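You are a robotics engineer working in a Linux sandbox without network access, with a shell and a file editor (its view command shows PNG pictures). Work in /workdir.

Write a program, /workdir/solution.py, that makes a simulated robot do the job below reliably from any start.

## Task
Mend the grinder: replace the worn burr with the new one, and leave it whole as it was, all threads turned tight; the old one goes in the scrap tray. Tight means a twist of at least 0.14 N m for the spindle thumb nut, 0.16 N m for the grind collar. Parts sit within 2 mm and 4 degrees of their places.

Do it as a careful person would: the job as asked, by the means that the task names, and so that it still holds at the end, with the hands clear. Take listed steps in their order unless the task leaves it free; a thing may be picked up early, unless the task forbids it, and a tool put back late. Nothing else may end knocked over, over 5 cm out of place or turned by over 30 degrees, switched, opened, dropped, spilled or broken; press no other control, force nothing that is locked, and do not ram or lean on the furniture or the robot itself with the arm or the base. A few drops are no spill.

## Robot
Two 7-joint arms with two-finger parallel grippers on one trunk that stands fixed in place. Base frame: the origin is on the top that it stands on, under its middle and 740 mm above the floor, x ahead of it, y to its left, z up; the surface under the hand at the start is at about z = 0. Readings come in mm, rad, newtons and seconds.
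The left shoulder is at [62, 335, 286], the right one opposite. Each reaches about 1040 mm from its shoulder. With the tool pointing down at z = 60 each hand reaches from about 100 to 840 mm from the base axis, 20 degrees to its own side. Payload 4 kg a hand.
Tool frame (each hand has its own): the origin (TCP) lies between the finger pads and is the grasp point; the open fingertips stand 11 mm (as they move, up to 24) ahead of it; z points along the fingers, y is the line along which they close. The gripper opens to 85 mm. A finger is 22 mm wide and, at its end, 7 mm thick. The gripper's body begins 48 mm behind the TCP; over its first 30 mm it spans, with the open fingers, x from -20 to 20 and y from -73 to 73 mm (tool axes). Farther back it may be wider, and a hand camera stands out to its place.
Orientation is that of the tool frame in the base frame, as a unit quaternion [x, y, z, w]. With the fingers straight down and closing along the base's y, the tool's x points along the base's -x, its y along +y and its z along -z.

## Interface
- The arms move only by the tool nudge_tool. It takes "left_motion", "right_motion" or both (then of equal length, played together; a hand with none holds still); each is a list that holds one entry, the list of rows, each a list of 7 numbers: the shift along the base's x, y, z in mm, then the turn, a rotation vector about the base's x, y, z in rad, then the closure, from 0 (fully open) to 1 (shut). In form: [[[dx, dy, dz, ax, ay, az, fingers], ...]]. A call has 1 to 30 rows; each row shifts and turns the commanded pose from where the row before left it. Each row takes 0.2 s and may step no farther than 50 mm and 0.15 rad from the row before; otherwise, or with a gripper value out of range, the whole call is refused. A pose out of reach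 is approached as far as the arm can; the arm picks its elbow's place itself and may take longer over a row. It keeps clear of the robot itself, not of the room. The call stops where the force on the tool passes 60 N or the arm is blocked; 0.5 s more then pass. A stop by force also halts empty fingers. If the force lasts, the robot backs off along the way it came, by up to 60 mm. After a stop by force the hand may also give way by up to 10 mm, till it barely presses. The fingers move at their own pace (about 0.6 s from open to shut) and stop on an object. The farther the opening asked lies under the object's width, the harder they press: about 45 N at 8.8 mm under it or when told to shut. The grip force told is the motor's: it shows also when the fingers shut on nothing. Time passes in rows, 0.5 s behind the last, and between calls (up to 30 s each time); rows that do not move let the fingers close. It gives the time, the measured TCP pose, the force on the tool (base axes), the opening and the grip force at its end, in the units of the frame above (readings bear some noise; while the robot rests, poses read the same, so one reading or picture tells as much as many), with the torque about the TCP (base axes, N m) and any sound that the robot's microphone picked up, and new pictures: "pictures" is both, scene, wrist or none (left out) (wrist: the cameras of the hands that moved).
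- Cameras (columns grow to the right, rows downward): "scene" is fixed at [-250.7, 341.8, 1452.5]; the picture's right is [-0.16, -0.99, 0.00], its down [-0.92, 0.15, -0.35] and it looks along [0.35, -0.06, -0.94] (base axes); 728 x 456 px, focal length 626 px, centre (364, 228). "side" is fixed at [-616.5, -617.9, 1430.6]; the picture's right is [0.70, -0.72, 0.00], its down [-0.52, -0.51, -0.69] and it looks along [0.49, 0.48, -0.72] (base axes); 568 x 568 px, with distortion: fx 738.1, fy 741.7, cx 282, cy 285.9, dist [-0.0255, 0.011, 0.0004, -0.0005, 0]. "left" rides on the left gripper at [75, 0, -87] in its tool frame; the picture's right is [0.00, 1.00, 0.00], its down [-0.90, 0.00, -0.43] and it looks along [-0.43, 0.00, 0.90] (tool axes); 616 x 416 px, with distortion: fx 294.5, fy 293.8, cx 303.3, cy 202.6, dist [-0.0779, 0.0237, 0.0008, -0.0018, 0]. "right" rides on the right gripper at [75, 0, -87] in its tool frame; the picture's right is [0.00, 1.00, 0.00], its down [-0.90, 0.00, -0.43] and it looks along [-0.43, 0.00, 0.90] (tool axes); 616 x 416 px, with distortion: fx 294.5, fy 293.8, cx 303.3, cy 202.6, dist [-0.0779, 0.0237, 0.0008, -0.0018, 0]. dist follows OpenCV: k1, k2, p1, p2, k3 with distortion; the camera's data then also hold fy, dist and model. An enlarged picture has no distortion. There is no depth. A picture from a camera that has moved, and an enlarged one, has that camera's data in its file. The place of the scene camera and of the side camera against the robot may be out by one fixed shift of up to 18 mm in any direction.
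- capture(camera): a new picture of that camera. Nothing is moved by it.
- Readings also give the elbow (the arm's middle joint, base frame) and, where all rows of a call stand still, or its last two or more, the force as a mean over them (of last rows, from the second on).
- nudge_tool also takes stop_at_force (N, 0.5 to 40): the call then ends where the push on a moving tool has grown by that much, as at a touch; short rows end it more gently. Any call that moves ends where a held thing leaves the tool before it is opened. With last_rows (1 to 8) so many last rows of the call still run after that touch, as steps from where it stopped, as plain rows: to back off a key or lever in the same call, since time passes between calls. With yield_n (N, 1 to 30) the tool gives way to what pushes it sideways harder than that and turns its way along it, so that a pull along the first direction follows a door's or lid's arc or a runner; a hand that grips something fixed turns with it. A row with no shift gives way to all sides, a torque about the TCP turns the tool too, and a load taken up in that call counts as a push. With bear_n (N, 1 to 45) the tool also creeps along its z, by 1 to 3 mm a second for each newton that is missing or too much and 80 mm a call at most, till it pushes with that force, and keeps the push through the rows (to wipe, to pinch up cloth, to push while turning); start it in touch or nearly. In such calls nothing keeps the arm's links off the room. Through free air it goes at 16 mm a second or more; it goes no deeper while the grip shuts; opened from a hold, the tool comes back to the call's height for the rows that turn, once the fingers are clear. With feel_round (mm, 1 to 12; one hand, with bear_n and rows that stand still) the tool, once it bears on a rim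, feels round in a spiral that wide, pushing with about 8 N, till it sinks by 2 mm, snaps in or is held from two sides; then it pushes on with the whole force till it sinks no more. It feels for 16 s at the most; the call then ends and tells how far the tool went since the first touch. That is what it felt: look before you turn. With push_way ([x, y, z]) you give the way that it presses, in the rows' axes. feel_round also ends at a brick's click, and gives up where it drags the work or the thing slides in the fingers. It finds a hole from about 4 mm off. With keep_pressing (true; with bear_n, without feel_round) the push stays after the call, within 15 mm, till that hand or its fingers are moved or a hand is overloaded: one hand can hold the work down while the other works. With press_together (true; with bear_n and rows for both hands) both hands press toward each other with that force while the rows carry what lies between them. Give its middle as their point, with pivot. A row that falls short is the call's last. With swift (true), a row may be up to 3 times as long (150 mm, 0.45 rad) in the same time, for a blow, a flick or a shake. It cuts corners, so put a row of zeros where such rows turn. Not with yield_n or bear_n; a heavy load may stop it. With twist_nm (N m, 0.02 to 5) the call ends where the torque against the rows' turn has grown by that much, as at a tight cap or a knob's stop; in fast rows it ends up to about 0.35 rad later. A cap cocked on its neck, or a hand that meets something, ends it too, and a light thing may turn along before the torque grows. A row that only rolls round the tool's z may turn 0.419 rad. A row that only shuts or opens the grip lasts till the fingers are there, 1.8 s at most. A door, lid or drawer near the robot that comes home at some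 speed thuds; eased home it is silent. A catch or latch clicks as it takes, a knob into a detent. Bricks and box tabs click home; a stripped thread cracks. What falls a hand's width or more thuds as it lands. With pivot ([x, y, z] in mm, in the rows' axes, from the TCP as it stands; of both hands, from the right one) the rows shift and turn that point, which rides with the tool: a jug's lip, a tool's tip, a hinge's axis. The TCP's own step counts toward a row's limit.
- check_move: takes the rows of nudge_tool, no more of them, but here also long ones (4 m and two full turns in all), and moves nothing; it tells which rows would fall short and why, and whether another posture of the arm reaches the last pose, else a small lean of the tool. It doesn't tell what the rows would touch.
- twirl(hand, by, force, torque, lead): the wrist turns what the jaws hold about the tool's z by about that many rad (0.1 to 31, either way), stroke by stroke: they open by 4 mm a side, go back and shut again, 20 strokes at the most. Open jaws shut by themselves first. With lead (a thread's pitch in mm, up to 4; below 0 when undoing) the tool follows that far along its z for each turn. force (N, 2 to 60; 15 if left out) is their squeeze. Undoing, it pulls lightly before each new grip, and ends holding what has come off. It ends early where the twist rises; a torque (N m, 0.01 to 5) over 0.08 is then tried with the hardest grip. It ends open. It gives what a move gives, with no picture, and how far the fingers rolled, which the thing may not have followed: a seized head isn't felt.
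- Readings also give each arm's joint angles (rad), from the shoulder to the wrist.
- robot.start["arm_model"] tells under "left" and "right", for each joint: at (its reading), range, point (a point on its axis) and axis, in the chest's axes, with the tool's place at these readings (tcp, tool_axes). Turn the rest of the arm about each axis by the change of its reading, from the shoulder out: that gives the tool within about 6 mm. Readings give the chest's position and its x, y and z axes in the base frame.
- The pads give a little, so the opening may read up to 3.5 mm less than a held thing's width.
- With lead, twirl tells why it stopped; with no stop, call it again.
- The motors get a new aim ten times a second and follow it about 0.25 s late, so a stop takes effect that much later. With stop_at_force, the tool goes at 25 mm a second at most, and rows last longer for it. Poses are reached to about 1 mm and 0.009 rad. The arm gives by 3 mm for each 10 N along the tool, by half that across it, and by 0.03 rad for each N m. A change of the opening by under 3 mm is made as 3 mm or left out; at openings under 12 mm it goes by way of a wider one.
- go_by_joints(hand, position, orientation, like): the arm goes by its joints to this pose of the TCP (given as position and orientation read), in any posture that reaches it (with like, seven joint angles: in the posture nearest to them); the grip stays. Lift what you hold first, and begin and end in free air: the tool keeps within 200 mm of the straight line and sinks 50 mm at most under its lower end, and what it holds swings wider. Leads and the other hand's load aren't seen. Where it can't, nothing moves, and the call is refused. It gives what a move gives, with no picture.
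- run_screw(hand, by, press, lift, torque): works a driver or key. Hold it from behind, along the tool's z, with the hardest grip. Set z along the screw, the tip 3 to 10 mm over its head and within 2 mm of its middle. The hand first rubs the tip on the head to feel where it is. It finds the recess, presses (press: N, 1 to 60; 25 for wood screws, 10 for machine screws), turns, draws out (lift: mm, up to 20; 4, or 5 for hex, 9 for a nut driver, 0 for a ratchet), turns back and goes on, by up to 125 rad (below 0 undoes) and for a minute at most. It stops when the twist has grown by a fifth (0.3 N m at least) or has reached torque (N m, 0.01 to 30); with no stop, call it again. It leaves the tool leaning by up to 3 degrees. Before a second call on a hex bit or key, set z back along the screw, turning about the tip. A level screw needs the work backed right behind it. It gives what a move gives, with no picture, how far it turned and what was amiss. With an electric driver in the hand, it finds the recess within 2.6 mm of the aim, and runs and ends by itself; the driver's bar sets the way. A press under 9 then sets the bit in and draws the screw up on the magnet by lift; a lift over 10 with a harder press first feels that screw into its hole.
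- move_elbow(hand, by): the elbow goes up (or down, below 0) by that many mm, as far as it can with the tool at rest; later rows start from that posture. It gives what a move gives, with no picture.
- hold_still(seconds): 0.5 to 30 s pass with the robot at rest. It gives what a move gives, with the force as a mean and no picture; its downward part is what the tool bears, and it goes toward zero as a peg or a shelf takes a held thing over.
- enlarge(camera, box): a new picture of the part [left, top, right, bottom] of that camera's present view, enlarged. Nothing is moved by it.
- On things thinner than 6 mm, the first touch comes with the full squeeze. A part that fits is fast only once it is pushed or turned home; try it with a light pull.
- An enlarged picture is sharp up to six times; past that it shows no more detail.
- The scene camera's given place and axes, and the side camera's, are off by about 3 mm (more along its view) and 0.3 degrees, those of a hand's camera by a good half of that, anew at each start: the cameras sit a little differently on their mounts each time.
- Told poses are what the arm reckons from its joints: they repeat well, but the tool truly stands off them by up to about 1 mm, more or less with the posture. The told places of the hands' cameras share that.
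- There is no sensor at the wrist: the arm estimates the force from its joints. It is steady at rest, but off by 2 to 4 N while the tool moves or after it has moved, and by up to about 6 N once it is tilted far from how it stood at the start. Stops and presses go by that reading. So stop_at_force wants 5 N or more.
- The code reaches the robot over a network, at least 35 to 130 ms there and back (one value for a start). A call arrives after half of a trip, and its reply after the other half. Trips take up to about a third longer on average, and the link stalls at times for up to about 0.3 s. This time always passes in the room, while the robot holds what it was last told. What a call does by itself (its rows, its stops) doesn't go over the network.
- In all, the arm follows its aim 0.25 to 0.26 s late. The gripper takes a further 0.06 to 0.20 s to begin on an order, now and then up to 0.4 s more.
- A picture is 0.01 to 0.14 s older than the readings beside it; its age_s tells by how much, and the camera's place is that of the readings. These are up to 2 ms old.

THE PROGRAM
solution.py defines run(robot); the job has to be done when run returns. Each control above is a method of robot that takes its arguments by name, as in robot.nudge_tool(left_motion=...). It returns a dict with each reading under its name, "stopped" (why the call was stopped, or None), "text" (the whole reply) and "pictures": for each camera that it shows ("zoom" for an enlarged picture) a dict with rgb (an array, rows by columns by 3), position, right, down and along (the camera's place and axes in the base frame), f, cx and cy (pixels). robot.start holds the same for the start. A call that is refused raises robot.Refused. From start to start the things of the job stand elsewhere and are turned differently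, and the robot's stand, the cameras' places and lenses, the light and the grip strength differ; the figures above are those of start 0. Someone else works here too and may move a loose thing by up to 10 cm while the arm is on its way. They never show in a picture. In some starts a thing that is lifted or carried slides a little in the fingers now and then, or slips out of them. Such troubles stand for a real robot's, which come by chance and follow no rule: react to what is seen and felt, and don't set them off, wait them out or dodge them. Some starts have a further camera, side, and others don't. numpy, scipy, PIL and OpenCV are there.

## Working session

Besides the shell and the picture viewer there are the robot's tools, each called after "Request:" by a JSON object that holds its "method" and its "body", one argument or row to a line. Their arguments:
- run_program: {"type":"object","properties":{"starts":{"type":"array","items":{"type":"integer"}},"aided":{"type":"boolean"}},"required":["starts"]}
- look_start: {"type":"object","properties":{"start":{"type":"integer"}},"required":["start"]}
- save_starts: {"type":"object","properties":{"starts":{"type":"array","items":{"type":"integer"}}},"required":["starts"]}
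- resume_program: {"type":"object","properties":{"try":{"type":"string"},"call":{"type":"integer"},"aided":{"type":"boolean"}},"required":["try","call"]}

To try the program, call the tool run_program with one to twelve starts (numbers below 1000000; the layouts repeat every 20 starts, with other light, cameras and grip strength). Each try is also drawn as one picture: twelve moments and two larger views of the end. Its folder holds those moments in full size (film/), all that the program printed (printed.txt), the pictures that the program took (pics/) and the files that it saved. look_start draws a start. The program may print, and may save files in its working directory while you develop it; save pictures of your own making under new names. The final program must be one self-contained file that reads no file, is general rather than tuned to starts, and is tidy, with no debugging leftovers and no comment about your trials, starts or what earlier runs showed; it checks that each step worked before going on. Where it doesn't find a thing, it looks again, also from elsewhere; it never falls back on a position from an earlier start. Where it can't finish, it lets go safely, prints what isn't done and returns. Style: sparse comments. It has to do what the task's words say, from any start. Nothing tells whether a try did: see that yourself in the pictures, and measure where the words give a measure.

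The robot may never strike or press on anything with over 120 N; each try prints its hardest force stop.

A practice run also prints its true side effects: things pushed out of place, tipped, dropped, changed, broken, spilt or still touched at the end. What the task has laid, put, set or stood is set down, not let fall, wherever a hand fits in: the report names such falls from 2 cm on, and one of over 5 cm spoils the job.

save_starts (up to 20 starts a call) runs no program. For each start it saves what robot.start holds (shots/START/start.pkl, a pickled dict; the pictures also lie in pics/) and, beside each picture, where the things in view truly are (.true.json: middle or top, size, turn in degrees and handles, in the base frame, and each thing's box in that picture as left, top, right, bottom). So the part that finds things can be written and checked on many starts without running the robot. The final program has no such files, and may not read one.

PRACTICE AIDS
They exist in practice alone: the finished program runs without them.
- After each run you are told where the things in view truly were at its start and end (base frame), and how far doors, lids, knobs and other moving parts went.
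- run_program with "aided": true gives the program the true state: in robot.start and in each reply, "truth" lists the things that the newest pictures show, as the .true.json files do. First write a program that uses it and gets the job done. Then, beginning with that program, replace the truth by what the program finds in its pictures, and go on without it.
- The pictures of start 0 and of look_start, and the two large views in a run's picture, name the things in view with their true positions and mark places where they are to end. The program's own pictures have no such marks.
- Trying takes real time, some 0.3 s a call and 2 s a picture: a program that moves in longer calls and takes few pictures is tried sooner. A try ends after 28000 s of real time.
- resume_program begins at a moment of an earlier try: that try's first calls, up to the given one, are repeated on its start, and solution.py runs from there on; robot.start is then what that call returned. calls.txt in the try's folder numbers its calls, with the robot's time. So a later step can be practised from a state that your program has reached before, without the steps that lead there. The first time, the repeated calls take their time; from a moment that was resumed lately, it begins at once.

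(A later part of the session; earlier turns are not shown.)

```bash
cd /workdir && ls && ls runs | tail -20 && wc -l src/* && cat src/d_job.py
```

```text
dev
old
pics
runs
shots
solution.py
src
start0
v
018_start49
018_start51
018_start52
019_start44
020_start44
021_start40
021_start41
021_start42
021_start43
021_start45
021_start46
021_start47
021_start48
021_start49
021_start51
021_start52
021_start53
022_start45
023_start45
024_start45
  357 src/a_vision.py
  179 src/b_hand.py
  105 src/c_table.py
  556 src/d_job.py
 1197 total


NECK = Part("neck", ((25, 6.5),), seat=121, face=6.5, circles=((25.15, -0.7), (24.15, 0), (22.35, 0)))
LOOK = (45, 0, 72)  # where a face lies in the tool's axes to be measured
ASKANCE = ((60, -68, 72), (0, 0, 72), (60, 68, 72))
ROLLS = np.array(sorted(np.arange(-9, 10) * 0.31, key=abs))
PITCHES = np.arange(-3, 6) * 0.195
STROKE = 1.45


class Job:
    def __init__(self, robot):
        self.robot = robot
        self.hands = [Hand(robot, "right"), Hand(robot, "left")]
        self.parts = grinder_parts()
        *self.covers, self.worn, self.new = self.parts
        self.table = Table(self.parts, self.hands)
        self.failed_grips = []

    @property
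    def hand(self):
        return self.hands[0]

    def seat(self, part):
        return at_height(self.table.axis, part.seat)

    # Moving about

    def route(self, goal, *then):
        """The level stretch of a way to the goal that is clear and in reach, if there is one."""
        hand = self.hand
        if not all(map(hand.in_range, (goal, *then))):
            return None
        heights = np.maximum(self.table.heights(margin=12), 58)
        outline = hand.underside(max(hand.width, hand.opening))
        ways = []
        for bulge in (0, -70, 70, -150):
            way = np.linspace(hand.now(), goal, 21)
            way[:, 1] += bulge * np.sin(np.linspace(0, np.pi, len(way)))
            safe = max(s[2] + 14 - clearance(heights, hand.pose(s), outline) for s in way)
            way[:, 2] = np.linspace(*np.maximum(way[[0, -1], 2], safe), len(way))
            ways.append((safe + 2 * abs(bulge), way))
        ways.sort(key=lambda entry: entry[0])
        return next((way for _, way in ways if hand.reaches([*way[::2], goal, *then])), None)

    def travel(self, goals):
        """Goes to the first of these stances that can be reached: up, across and down."""
        hand = self.hand
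        hand.ease_elbow()
        for goal in goals:
            if np.abs((goal - hand.now()) * [500, 1, 1, 100, 100, 100]).max() < 15:
                return hand.go(goal)
            way = self.route(goal)
            if way is not None:
                hand.rise(way[0, 2])
                hand.follow(way[1:])
                return hand.go(goal) if way[-1, 2] > goal[2] + 1 else None
        raise Setback(f"there is no way for the {hand.name} arm")

    def vantages(self, point, rolls, part=None, scales=(1, 1.3, 1.6, 2, 2.4), look=LOOK):
        """Stances, one for each roll, with a clear line of sight to the point."""
        hand = self.hand
        heights = self.table.heights(margin=8, without=part)
        outline = hand.underside(max(hand.width, hand.opening))
        sight = look - hand.lens.origin
        for roll in rolls:
            for scale in scales:
                target = hand.lens.origin + scale * sight
                stance = hand.over(point, roll, target)
                line = target - np.outer(range(55, 150, 10) if part else [], unit(sight))
                if hand.in_range(stance) and clearance(heights, hand.pose(stance), np.vstack([outline, line])) > 12:
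                    yield stance
                    break

    def choose_roll(self, part, foot, rolls=ROLLS):
        """A roll at which the hand can look at the part there and get its fingers round it."""
        hand = self.hand
        outline = hand.underside(part.opening, loaded=False)
        for margin in (12, 4):
            heights = self.table.heights(margin, without=part)
            for roll in rolls:
                grip = hand.over(foot + part.grip * UP, roll)
                if hand.in_range(grip) and clearance(heights, hand.pose(grip), outline) > 0.5:
                    look = next(self.vantages(foot + part.face * UP, [roll], part), None)
                    if look is not None and self.route(look, grip) is not None:
                        return roll
        return None

    def stand_aside(self):
        """Takes the hand out of the way and goes on with the other."""
        hand, other = self.hands
        inland = self.table.edge_distance()
        busy = [other.shoulder, self.table.axis, (other.shoulder + self.table.axis) / 2]
        busy += [part.foot[:2] for part in self.parts if part.state == "loose"]
        stances = [np.array([b, 320, 500, np.clip(hand.now()[3], -1.5, 1.5), 0, 0]) for b in np.arange(-1.5, 1.6, 0.1)]

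        def merit(stance):
            point = hand.pose(stance)[0]
            return min(apart(busy, point).min(), 480) + 3 * min(inland[cell_of(point)], 150) - 20 * abs(stance[0])

        self.travel(sorted(stances, key=merit, reverse=True))
        self.hands.reverse()

    # Looking

    def overviews(self):
        cameras = [name for name in ("scene", "side") if name in self.robot.start["pictures"]]
        return [self.table.note(View(self.robot.capture(camera=name)["pictures"][name])) for name in cameras]

    def hover(self, point, scale=2.2):
        """A picture from well above a point of the table."""
        hand = self.hand
        point = hand.shoulder + level(hand.bearing(point)) * np.clip(apart(point, hand.shoulder), 240, 640)
        self.travel(self.vantages(at_height(point, 20), (0, -1.5, 1.5), scales=np.linspace(scale, 2.5, 3)))
        return self.table.note(hand.view())

    def measure(self, part, foot, rolls=(0, -1.5, 1.5, -2.7, 2.7), reach=12, snap=2.5):
        """The foot of the part, if it stands near there. A height within snap is taken as expected."""
        face = foot + part.face * UP
        self.travel(self.vantages(face, rolls, part))
        view = self.hand.close_up(face, part.radius + reach + 2)
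        centre, support = view.find_face(part, face, reach)
        if support < 0.7 or abs(centre[2] - face[2]) > 11:
            return None
        if abs(centre[2] - face[2]) < snap:
            return at_height(view.hit(centre - view.origin, face[2]), foot[2])
        return centre - part.face * UP

    def on_grinder(self, part):
        foot = self.measure(part, self.seat(part))
        if foot is None or foot[2] != part.seat:
            return self.measure(part, self.seat(part), (-1.2, 1.2, 0), reach=25)
        return foot

    def get_ready(self):
        table, lid = self.table, self.covers[0]
        views = self.overviews() + [table.note(hand.view()) for hand in self.hands]
        any(map(table.note_tray, views))
        for place in likely_places(views, "gold", 14, self.new.radius)[:1]:
            self.new.foot, self.new.state = at_height(place, 0), "loose"
        for table.axis in likely_places(views, "timber", lid.seat + lid.face, lid.radius)[:3]:
            self.hands.sort(key=lambda hand: (330 < apart(hand.shoulder, table.axis) < 650, hand.name == "right"))
            self.stand_aside()
            foot = self.measure(lid, self.seat(lid), reach=28)
            if foot is not None:
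                table.note_front(self.calibrate(lid, foot))
                any(map(table.note_tray, self.overviews()))
                return
        raise Setback("the grinder is not to be seen")

    def calibrate(self, part, foot):
        """Finds the grinder's axis and the camera's error on its mount from views at three rolls."""
        hand = self.hand
        system, seen, views = [], [], []
        for rolls in ((-1.5, -1.0), (1.5, 1.0), (0,)):
            found = self.measure(part, foot, rolls, snap=0)
            if found is None:
                raise Setback(f"the {part.name} is not to be seen")
            views.append(self.table.note(hand.view()))
            system.append(np.c_[np.eye(3, 2), hand.turn.as_matrix()])
            seen.append(found - part.seat * UP)
        solution = np.linalg.lstsq(np.vstack(system), np.hstack(seen), rcond=None)[0]
        self.table.axis = solution[:2]
        hand.camera_error += solution[2:]
        return views

    def find_tray(self):
        table = self.table
        for shift in (0, 0, 90, -90):
            if table.note_tray(self.hover((table.tray[0] if table.tray else table.axis) + shift, 1.8)):
                return
            seen_from_afar = any(map(table.note_tray, self.overviews()))
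        if not seen_from_afar:
            raise Setback("the scrap tray is not to be seen")

    def inspect(self, part, place):
        """Notes how the part lies, if it is near the place."""
        views = []
        for look in ASKANCE:
            self.travel(self.vantages(place, ROLLS, part, (1.2, 1.6, 2, 2.4), look))
            views.append(self.hand.close_up(place, 1.3 * part.radius + 26))
        middle, axis, support = find_pose(part, views, place)
        others = [other.middle for other in self.parts if other.state == "loose"]
        if support < 0.28 or any(np.linalg.norm(middle - other) < 12 for other in others):
            return False
        part.foot, part.axis, part.state = middle - part.waist * axis, axis, "loose"
        if axis[2] > 0.985 and part.foot[2] < 2.5:
            part.foot, part.axis = at_height(middle, 0), UP
        elif axis[2] > 0.985 and apart(middle, self.table.axis) < 4 and -3 < part.foot[2] - part.seat < 10:
            part.state = "fitted"
        return True

    def guesses(self, part, last):
        """Where to look for a part: where it was, at patches on the table, then on the ledges."""
        table = self.table
        z = (part.radius + part.height / 2) / 2
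        if apart(last, table.axis) < 60 and last[2] > 100:
            yield self.seat(part) + (part.waist + part.entry / 2) * UP
        if last[2] < 60:
            yield at_height(last, z)
        spots = [last[:2] + 80 * level(angle) for angle in (0, 2.1, 4.2)]
        unexplained = np.ones(GRID.shape[:2], np.float32)
        for count in range(14):
            for view in map(self.hover, spots):
                unexplained *= view.plan(ndimage.binary_erosion(view.colours["table"], iterations=4), 1.4 * z) < 0.5
            best = table.likeliest_patch(unexplained, part, last)
            if apart(spots, best).min() < 150:
                yield at_height(best, z)
                unexplained[apart(GRID, best) < part.radius + 25] = 0
            spots = [best]
            if count == 3:
                yield from sorted(table.ledges() + z * UP, key=lambda place: apart(place, last))

    def locate(self, part):
        last = at_height(self.table.axis, 80) if part.foot is None else part.middle
        part.state = "lost"
        self.hand.open(85)
        for place in self.guesses(part, last):
            with suppress(Setback):
                if self.inspect(part, place):
                    return
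        raise Setback(f"the {part.name} is not to be found")

    # Picking up

    def grasp(self, part, roll):
        hand = self.hand
        hand.go(hand.over(at_height(part.foot, hand.aim[2]), roll))
        hand.go(hand.over(part.foot + (part.height + 30) * UP, roll))
        if hand.feel_to(part.foot[2] + part.grip, 9, step=5):
            raise Setback(f"the fingers met something at the {part.name}")
        hand.grip(part, part.width)

    def take_off(self, part):
        hand = self.hand
        foot = self.on_grinder(part)
        part.foot, part.axis = self.seat(part) if foot is None else foot, UP
        if foot is None:
            return
        self.grasp(part, 0)
        if part.thread:
            self.table.axis = foot[:2]
            self.unscrew(part)
        if hand.feel_to(hand.at[2] + 8, 40, step=4):
            raise Setback(f"the {part.name} sticks")
        part.state = "held"
        hand.rise(hand.at[2] + part.entry + 6)

    def pick_up(self, part):
        for _ in range(3):
            roll = self.choose_roll(part, part.foot)
            foot = None if roll is None else self.measure(part, part.foot, [roll], reach=24)
            if foot is None or foot[2] != 0:
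                return
            moved, part.foot = apart(foot, part.foot), foot
            if moved < 2:
                self.grasp(part, roll)
                part.state = "held"
                return
            self.table.note(self.hand.view())

    def take_upright(self, part):
        if part.state != "held":
            self.hand.open(part.opening)
        if part.state == "fitted":
            self.take_off(part)
        elif part.state == "loose" and part.axis[2] == 1 and part.foot[2] == 0:
            self.pick_up(part)
        return part.state == "held"

    def take(self, part):
        """Gets the part upright into the fingers from wherever it is."""
        for _ in range(5):
            if self.take_upright(part):
                return
            self.locate(part)
            if self.take_upright(part):
                return
            self.fetch(part)
        raise Setback(f"the {part.name} can't be stood up")

    def grips(self, part):
        """Ways to take the part as it lies, each with a cost for the tilt that it would leave."""
        tilt = np.arccos(part.axis[2])
        heading = np.arctan2(part.axis[1], part.axis[0]) - self.hand.bearing(part.middle)
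        if np.sin(tilt) < 0.2:
            sides = [(roll, np.pi * (tilt > 1)) for roll in ROLLS]
        else:
            sides = [(wrap(heading), tilt), (wrap(heading + np.pi), -tilt)]
        for (roll, lean), pitch in product(sides, PITCHES):
            rest = np.clip(pitch + lean, PITCHES[0], PITCHES[-1])
            if 0.75 * np.arctan(part.radius / part.waist) < abs(pitch + lean - rest) < np.pi / 2:
                rest = np.clip(pitch + lean - np.sign(lean) * np.pi / 2, PITCHES[0], PITCHES[-1])
            strain = abs(pitch) * (0.2 + 0.4 * abs(np.cos(roll)))
            yield abs(pitch + lean - rest) + strain, roll, pitch, 2 * part.radius, rest
        if abs(part.axis[2]) < 0.2:
            for side, pitch in product((-1, 1), PITCHES):
                yield 2 + abs(pitch), wrap(heading + side * np.pi / 2), pitch, part.height, 0.0

    def fetch(self, part):
        """Brings a part that lies badly to a free place and turns it toward upright on the way."""
        hand = self.hand
        options = []
        for play, margin, risk in ((PLAY, 4, 0), (9, 0, 0.8)):
            heights = self.table.heights(margin, without=part)
            for (cost, roll, pitch, width, rest), depth in product(self.grips(part), (8, 5, 2.5, 0)):
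                outline = np.vstack([hand.underside(width), hand.underside(width + play)])
                stance = hand.over(part.middle, roll, (0, 0, outline[:, 2].max() - depth), pitch)
                point, turn = hand.pose(stance)
                if hand.in_range(stance) and clearance(heights, (point, turn), outline) > 0.8:
                    cost += risk + 0.6 * np.exp(-depth / 2)
                    cost += sum((turn * failed.inv()).magnitude() < 0.3 for failed in self.failed_grips)
                    options.append((cost, stance, width, play, rest))
        options.sort(key=lambda option: option[0])
        for _, stance, width, play, rest in options[:40]:
            above = stance + np.eye(6)[2] * (np.ptp(part.points()[:, 2]) + 15)
            if self.route(above, stance) is not None:
                self.failed_grips.append(hand.pose(stance)[1])
                hand.open(width + play)
                self.travel([above])
                if hand.feel_to(stance[2], 9, step=5) and hand.at[2] > stance[2] + 3:
                    raise Setback(f"the fingers met something at the {part.name}")
                hand.grip(part, width, rest)
                part.state, self.failed_grips = "held", []
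                return self.park(part)
        self.make_room(part)

    def make_room(self, part):
        near = [other for other in self.parts if other is not part and other.state == "loose"]
        for other in sorted(near, key=lambda other: apart(other.middle, part.middle)):
            if apart(other.middle, part.middle) < 130 and self.take_upright(other):
                return self.park(other)
        raise Setback(f"the {part.name} can't be taken where it is")

    # Setting down

    def landing(self, spot, tips=(0,)):
        """A clear stance in reach in which the load touches down at the spot."""
        hand = self.hand
        heights = self.table.heights(margin=8)
        outline = hand.underside(hand.width + PLAY)
        easiest = np.pi / 2 if abs(hand.rest_pitch) > 0.3 else 0
        for tip, roll in product(tips, sorted(ROLLS, key=lambda roll: abs(abs(roll) - easiest))):
            stance = hand.over(spot, roll, hand.to_tool(hand.held.middle), hand.rest_pitch + tip)
            point, turn = hand.pose(stance)
            stance[2] += spot[2] - (point + turn.apply(outline))[:, 2].min()
            if clearance(heights, hand.pose(stance), outline) > -0.5 and self.route(stance) is not None:
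                return stance
        return None

    def set_down(self, part, stance, floor):
        hand = self.hand
        self.travel([stance + np.eye(6)[2] * 18])
        if not hand.feel_to(stance[2] - 12, 6):
            raise Setback(f"the {part.name} met nothing to stand on")
        hand.open(round(hand.width) + PLAY)
        part.state = "loose"
        if part.axis[2] > 0.9:
            part.foot, part.axis = at_height(part.foot, floor), UP
        hand.rise(part.points()[:, 2].max() + 40)

    def parking_spots(self, part):
        """Bare places with room around them, well within reach; the best first."""
        table = self.table
        heights = table.heights()
        room, open_space = room_around(~table.seen_bare | (heights > 0)), room_around(heights > 60)
        reach, other = (apart(GRID, hand.shoulder) for hand in self.hands)
        wants = [(room, part.radius + 55, 8), (open_space, 150, 4), (reach, 350, 4), (-reach, -590, 4), (other, 330, 4)]
        cost = apart(GRID, table.axis) + sum(weight * np.maximum(least - value, 0) for value, least, weight in wants)
        cost[(room < part.radius + 20) | (reach < 280) | (reach > 650) | (other < 220) | (GRID[..., 0] < 50)] = np.inf
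        while np.isfinite(cost.min()):
            spot = at_height(GRID.reshape(-1, 2)[cost.argmin()], 0)
            cost[apart(GRID, spot) < 40] = np.inf
            yield spot

    def park(self, part):
        for spot in self.parking_spots(part):
            stance = None if self.choose_roll(part, spot, ROLLS[:9]) is None else self.landing(spot)
            if stance is not None:
                self.travel(self.vantages(spot, (stance[3], *ROLLS), scales=(1.6, 2, 2.4)))
                view = self.table.note(self.hand.view())
                if view.plan(view.colours["table"])[apart(GRID, spot) < part.radius + 10].mean() > 0.97:
                    return self.set_down(part, stance, 0)
        raise Setback(f"there is no room for the {part.name}")

    def scrap(self, part):
        self.find_tray()
        spots = GRID[::3, ::3][self.table.in_tray(GRID[::3, ::3], -part.radius - 16)]
        for tips, spot in product([(0,), (-0.2, 0.2), (-0.4, 0.4)], spots[np.argsort(apart(spots, self.table.tray[0]))]):
            stance = self.landing(at_height(spot, TRAY_FLOOR), tips)
            if stance is not None:
                return self.set_down(part, stance, TRAY_FLOOR)
        raise Setback("the scrap tray is out of reach")

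    def is_scrapped(self, part):
        self.find_tray()
        foot = self.measure(part, part.foot, reach=20)
        if foot is None:
            self.locate(part)
        return self.table.in_tray(part.middle if foot is None else foot, -12)

    # Threads

    def regrip(self, part, z, roll):
        hand = self.hand
        hand.open(part.width + 10)
        part.foot, part.axis = at_height(self.table.axis, z - part.grip), UP
        hand.play(hand.rolling(roll - hand.now()[3]) + [[*(at_height(part.foot, z) - hand.aim), 0, 0, 0]])
        hand.grip(part, part.width)

    def unscrew(self, part):
        """Each stroke ends with a light pull, which a free part follows."""
        hand = self.hand
        z, lead = hand.aim[2], part.lead / (2 * np.pi)
        pull = [[0, 0, 1.5, 0, 0, 0]] * 2
        for _ in range(24):
            start, before = hand.now()[3], hand.at[2]
            if hand.play(hand.rolling(STROKE - start, (STROKE - start) * lead + 1) + pull, twist_nm=0.7):
                hand.play(pull)
            risen = (hand.now()[3] - start) * lead
            if hand.at[2] > before + risen + 2:
                return
            z = min(z + risen, part.seat + part.grip + part.thread)
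            hand.play([[0, 0, hand.at[2] - hand.aim[2], 0, 0, 0]])
            self.regrip(part, z, -STROKE)
        raise Setback(f"the {part.name} does not come off")

    def screw_on(self, part):
        hand = self.hand
        turned = 0
        for _ in range(24):
            start = hand.now()[3]
            angle = -STROKE - start
            stopped = hand.play(hand.rolling(angle, angle * part.lead / (2 * np.pi) - 0.5), twist_nm=0.3)
            turned += (start - hand.now()[3]) / (2 * np.pi)
            if (stopped or turned > part.turns + 1) and self.tighten(part):
                return
            self.regrip(part, part.seat + part.grip + max(part.turns - turned, 0) * part.lead, STROKE)
        raise Setback(f"the {part.name} does not turn tight")

    def twist(self):
        self.hand.play(self.hand.rolling(-0.04))
        return self.hand.moment[2]

    def tighten(self, part):
        """Turns on in small steps till the twist is over the part's by well more than its noise."""
        hand = self.hand
        hand.open(part.width + 10)
        shift = at_height(self.table.axis, hand.at[2] + 1) - hand.aim
        hand.play(hand.rolling(0.6 - hand.now()[3]) + [[*shift, 0, 0, 0]])
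        idle = [self.twist() for _ in range(8)]
        hand.grip(part, part.width)
        latest = []
        for _ in range(28):
            latest.insert(0, self.twist() - np.mean(idle))
            for count in range(2, min(len(latest), 8) + 1):
                if np.mean(latest[:count]) > part.tight + 0.25 * np.sqrt(1 / count + 1 / len(idle)):
                    return True
        return False

    # Putting together

    def put_on(self, part, below):
        hand = self.hand
        foot = self.on_grinder(below)
        if foot is None:
            raise Setback(f"the {below.name} is not to be seen on the grinder")
        if below is NECK or below.thread or apart(foot, self.table.axis) > 2:
            self.table.axis = foot[:2]
        offset = hand.held_foot * [1, 0, 0]
        rest = part.seat + part.grip + part.thread
        hand.go(hand.over(at_height(self.table.axis, hand.aim[2]), 0, offset))
        hand.go(hand.over(self.seat(part) + (part.grip + part.entry + 12) * UP, 0, offset))
        hand.feel_to(rest - 4, 6)
        if hand.at[2] > rest + 1.6:
            hand.play([[0] * 6] * 2, bear_n=12, feel_round=3)
        if abs(hand.at[2] - rest) > 1.6:
            raise Setback(f"the {part.name} does not go on")
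        part.state = "fitted"

    def sits_right(self, part):
        self.hand.open(part.opening)
        self.hand.rise(part.seat + part.height + 40)
        foot = self.on_grinder(part)
        return foot is not None and foot[2] == part.seat and apart(foot, self.table.axis) < (4 if part.thread else 1.6)

    # The whole job

    def put_aside(self, part):
        self.take(part)
        self.park(part)

    def throw_out(self, part):
        if not self.table.tray:
            self.find_tray()
        self.take(part)
        self.scrap(part)
        if not self.is_scrapped(part):
            raise Setback(f"the {part.name} is not in the tray")

    def fit(self, part, below):
        if part.state == "fitted":
            self.put_aside(part)
        self.take(part)
        self.put_on(part, below)
        if part.thread:
            self.screw_on(part)
        if not self.sits_right(part):
            raise Setback(f"the {part.name} does not sit right")

    def check_tray(self):
        if self.worn.state != "loose" or not self.is_scrapped(self.worn):
            self.throw_out(self.worn)

    def steps(self):
        order = [NECK, self.new] + self.covers[::-1]
        return [
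            ("find the grinder", self.get_ready, ()),
            *[(f"take off the {part.name}", self.put_aside, (part,)) for part in self.covers],
            ("scrap the worn burr", self.throw_out, (self.worn,)),
            *[(f"fit the {part.name}", self.fit, (part, below)) for below, part in zip(order, order[1:])],
            ("check the scrap tray", self.check_tray, ()),
        ]

    def back_off(self):
        hand = self.hand
        with suppress(Setback, self.robot.Refused):
            if not hand.held or hand.held.state != "held":
                hand.open(min(hand.width + 14, 85))
            hand.rise(min(hand.at[2] + 60, 280))
            if hand.held:
                self.park(hand.held)

    def attempt(self, step, arguments):
        for _ in range(8):
            try:
                if self.hand.held:
                    raise Setback(f"the {self.hand.held.name} is still in the hand")
                step(*arguments)
                return True
            except (Setback, self.robot.Refused) as setback:
                print(f"Setback: {setback}")
                self.back_off()
        return False

    def mend(self):
        steps = self.steps()
        while steps and self.attempt(*steps[0][1:]):
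            steps.pop(0)
        with suppress(Setback, self.robot.Refused):
            self.hand.rise(300)
        print("Not done: " + ", ".join(step[0] for step in steps) if steps else "The grinder is mended.")


def run(robot):
    Job(robot).mend()
```

```bash
cd /workdir && cat src/b_hand.py && cat dev/build.py && cat dev/rec.sh
```

```text
OUTWARD = Rotation.from_matrix(np.diag([1.0, -1.0, -1.0]))
ROLL_STEP = 0.2  # faster rolls swing the elbow


class Hand:
    """One arm. A stance is: bearing and reach from the shoulder, height, roll, lean about x and y.

    At roll 0 the hand's camera points away from the shoulder.
    """

    def __init__(self, robot, name):
        self.robot, self.name = robot, name
        self.shoulder = np.array(robot.start["arm_model"][name]["point"][1][:2])
        self.opening = 85.0
        self.held = None
        self.held_width = self.held_foot = self.held_axis = None
        self.rest_pitch = 0.0  # at which the load is to be set down
        self.camera_error = np.zeros(3)
        self.read(robot.start)
        self.aim, self.aim_turn = self.at, self.turn
        self.lens = View(robot.start["pictures"][name])
        self.lens.origin = self.to_tool(self.lens.origin)
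        self.lens.axes = self.turn.inv().apply(self.lens.axes)

    def read(self, reply):
        self.at, self.force, self.moment, self.joints, self.elbow = (
            np.array(reply[f"{self.name}_{key}"])
            for key in ("position", "contact_force", "moment", "joint angles", "elbow"))
        self.turn = Rotation.from_quat(reply[self.name + "_orientation"])
        self.width = reply[self.name + "_width"]
        if self.held:
            self.held.foot, self.held.axis = self.at + self.turn.apply(self.held_foot), self.turn.apply(self.held_axis)

    def to_tool(self, point):
        return self.turn.inv().apply(point - self.at)

    def bearing(self, point):
        return np.arctan2(point[1] - self.shoulder[1], point[0] - self.shoulder[0])

    def stance(self, point, turn, near_roll):
        x, _, z = turn.as_matrix().T
        lean = np.cross(-UP, z)
        lean *= np.arccos(np.clip(-z[2], -1, 1)) / max(np.linalg.norm(lean), 1e-9)
        x = Rotation.from_rotvec(-lean).apply(x)
        roll = near_roll + wrap(np.arctan2(x[1], x[0]) - self.bearing(point) - near_roll)
        return np.array([self.bearing(point), apart(point, self.shoulder), point[2], roll, *lean[:2]])

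    def now(self):
        return self.stance(self.aim, self.aim_turn, self.joints[6] * (1 if self.name == "right" else -1))

    def pose(self, stance):
        bearing, reach, z, roll, *lean = stance
        turn = Rotation.from_rotvec([*lean, 0]) * Rotation.from_rotvec((bearing + roll) * UP) * OUTWARD
        return at_height(self.shoulder + reach * level(bearing), z), turn

    def over(self, point, roll, offset=(0, 0, 0), pitch=0.0):
        """The stance that has the point at this offset in the tool's axes; pitch lifts the camera."""
        turn = Rotation.from_rotvec((self.bearing(point) + roll) * UP) * OUTWARD * Rotation.from_rotvec([0, pitch, 0])
        return self.stance(point - turn.apply(offset), turn, roll)

    def rows_through(self, stances):
        poses = [(self.aim, self.aim_turn)] + [self.pose(s) for s in stances]
        return [[*(q - p), *(s * r.inv()).as_rotvec()] for (p, r), (q, s) in zip(poses, poses[1:])]

    def motion(self, rows):
        return {self.name + "_motion": [[[*map(float, row), 1 - self.opening / 85] for row in rows]]}

    def play(self, rows, **stops):
        """Runs the rows; tells whether one of the stops ended them."""
        for first in range(0, len(rows), 30):
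            batch = np.array(rows[first:first + 30], float)
            reply = self.robot.nudge_tool(**self.motion(batch), **stops)
            self.read(reply)
            if reply["stopped"] and "stop_at_force" in stops:
                self.aim = at_height(self.aim, self.at[2])
            elif reply["stopped"] or "bear_n" in stops:
                self.aim, self.aim_turn = self.at, self.turn
            else:
                for row in batch:
                    self.aim, self.aim_turn = self.aim + row[:3], Rotation.from_rotvec(row[3:]) * self.aim_turn
            if self.held and self.width < self.held_width - 4:
                part, self.held = self.held, None
                part.state = "lost"
                raise Setback(f"the {part.name} slipped out of the fingers")
            if reply["stopped"]:
                if not stops:
                    raise Setback(f"the {self.name} arm was stopped: {reply['stopped']}")
                return True
        return False

    def follow(self, stances):
        """Moves through free air, easing in and out."""
        steps = np.array(self.rows_through(stances))
        shifts, turns = (np.linalg.norm(half, axis=1) for half in (steps[:, :3], steps[:, 3:]))
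        marks = np.r_[0, np.cumsum(np.maximum(shifts / (30 if self.held else 42), turns / 0.135))]
        if marks[-1] < 0.01:
            return
        shares = np.ones(1) if marks[-1] < 0.4 else np.r_[0.4, np.ones(int(marks[-1])), 0.6]
        stops = np.cumsum(shares) / shares.sum() * marks[-1]
        path = [np.interp(stops, marks, column) for column in np.transpose([self.now(), *stances])]
        self.play(self.rows_through(np.transpose(path)))
        if np.linalg.norm(self.at - self.aim) > 4:
            self.aim, self.aim_turn = self.at, self.turn
            raise Setback(f"the {self.name} arm falls short")
        # Each move ends a little off its aim by chance; only the lasting part of that is taken over.
        self.aim = self.aim + 0.15 * (self.at - self.aim)
        self.aim_turn = Rotation.from_rotvec(0.15 * (self.turn * self.aim_turn.inv()).as_rotvec()) * self.aim_turn

    def go(self, stance):
        self.follow(np.linspace(self.now(), stance, 9)[1:])

    def rise(self, z):
        stance = self.now()
        if z > stance[2] + 1:
            stance[2] = z
            self.go(stance)

    def feel_to(self, z, force, step=3.0):
        """Moves straight up or down to a height; tells whether it met something."""
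        count = max(1, int(np.ceil(abs(z - self.aim[2]) / step)))
        return self.play([[0, 0, (z - self.aim[2]) / count, 0, 0, 0]] * count, stop_at_force=force)

    def rolling(self, angle, shift=0.0):
        count = max(1, int(np.ceil(abs(angle) / ROLL_STEP)))
        return [[0, 0, shift / count, 0, 0, angle / count]] * count

    def in_range(self, stance):
        point, turn = self.pose(stance)
        return 246 < np.linalg.norm(point - turn.apply([0, 0, 310]) - at_height(self.shoulder, 286)) < 726

    def reaches(self, stances):
        return (all(map(self.in_range, stances[1:]))
                and "every row is in reach" in self.robot.check_move(**self.motion(self.rows_through(stances)))["text"])

    def ease_elbow(self):
        if abs(local(self.elbow, self.shoulder, level(self.bearing(self.at)))[1]) > 115:
            self.read(self.robot.move_elbow(hand=self.name, by=200))
            self.aim, self.aim_turn = self.at, self.turn

    def open(self, opening):
        self.held = None
        if opening != self.opening:
            self.opening = opening
            self.play([[0] * 6])

    def grip(self, part, width, rest_pitch=0.0):
        self.open(max(width - 14, 0))
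        if abs(self.width - width) > 4.5:
            raise Setback(f"the fingers missed the {part.name}")
        self.held, self.held_width, self.rest_pitch = part, self.width, rest_pitch
        self.held_foot, self.held_axis = self.to_tool(part.foot), self.turn.inv().apply(part.axis)

    def view(self):
        reply = self.robot.capture(camera=self.name)
        return View(reply["pictures"][self.name], -self.turn.apply(self.camera_error))

    def close_up(self, point, radius):
        point = self.to_tool(point)
        size = np.array(self.lens.rgb.shape[1::-1])
        share = 2 * radius * self.lens.f[1] / np.linalg.norm(point - self.lens.origin) / size[1]
        half = size / 2 * np.clip(share, 1 / 6, 1)
        middle = np.clip(self.lens.project(point), half, size - half)
        reply = self.robot.enlarge(camera=self.name, box=[int(v) for v in (*(middle - half), *(middle + half))])
        return View(reply["pictures"]["zoom"], -self.turn.apply(self.camera_error))

    def underside(self, opening, loaded=True):
        """Points, in the tool's axes, that outline the hand and its load toward the table."""
        half = opening / 2
        tip = np.sqrt(57**2 - (half - 5.3) ** 2) - 32.2
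        boxes = [((-11, 11), (half, half + 9), tip), ((-14, 14), (half, half + 20), -12),
                 ((-20, 20), (0, min(half + 42, 73)), -42), ((40, 95), (0, 16), -70), ((30, 85), (0, 48), -135)]
        discs = [(38, -78), (48, -140), (48, -190), (55, -240), (75, -310), (60, -360)]
        points = [(x, side * y, z) for xs, ys, z in boxes for side in (-1, 1)
                  for x in np.linspace(*xs, 5) for y in np.linspace(*ys, 6)]
        points += [(*(r * share * level(a)), z) for r, z in discs
                   for share in (0.5, 1) for a in np.linspace(0, 2 * np.pi, 24)]
        return np.vstack([points, self.to_tool(self.held.points())] if loaded and self.held else points)
import sys,glob,os
# build.py final | dev [stop] | resume RUN_DIR_PREFIX step [stop]
src=''.join(open(f).read() for f in sorted(glob.glob('/workdir/src/*.py')))
mode=sys.argv[1]
if mode!='final':
    res=''; stop=99
    if mode=='resume':
        d=glob.glob('/workdir/runs/'+sys.argv[2]+'*')[0]
        res=open(glob.glob(d+'/**/state%02d.txt'%int(sys.argv[3]),recursive=True)[0]).read()
        import pickle,zlib,base64
        print(d,'call',pickle.loads(zlib.decompress(base64.b64decode(res)))['n'])
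        if len(sys.argv)>4: stop=int(sys.argv[4])
    elif len(sys.argv)>2: stop=int(sys.argv[2])
    src+=f'\nRESUME={res!r}\nSTOP={stop}\n'+open('/workdir/dev/cfg.py').read()+open('/workdir/dev/shim.py').read()
if os.environ.get('DROP'): src+='DROP = '+os.environ['DROP']+'\n'
if os.environ.get('EXP'): src+=open(os.environ['EXP']).read()
compile(src,'solution.py','exec')
open('/workdir/solution.py','w').write(src)
#!/bin/bash
for f in /workdir/runs/$1*/log.txt; do echo "== $f"; grep "POSE\|STEP\|> hover\|Setback\|DROP\|GRIP\|make_room\|Not done\|mended\|Error" $f | sed 's/  */ /g; s/\.0,/,/g; s/\.0\]/]/g; s/ cpu.*//' | cut -c1-${W:-170}; done
```

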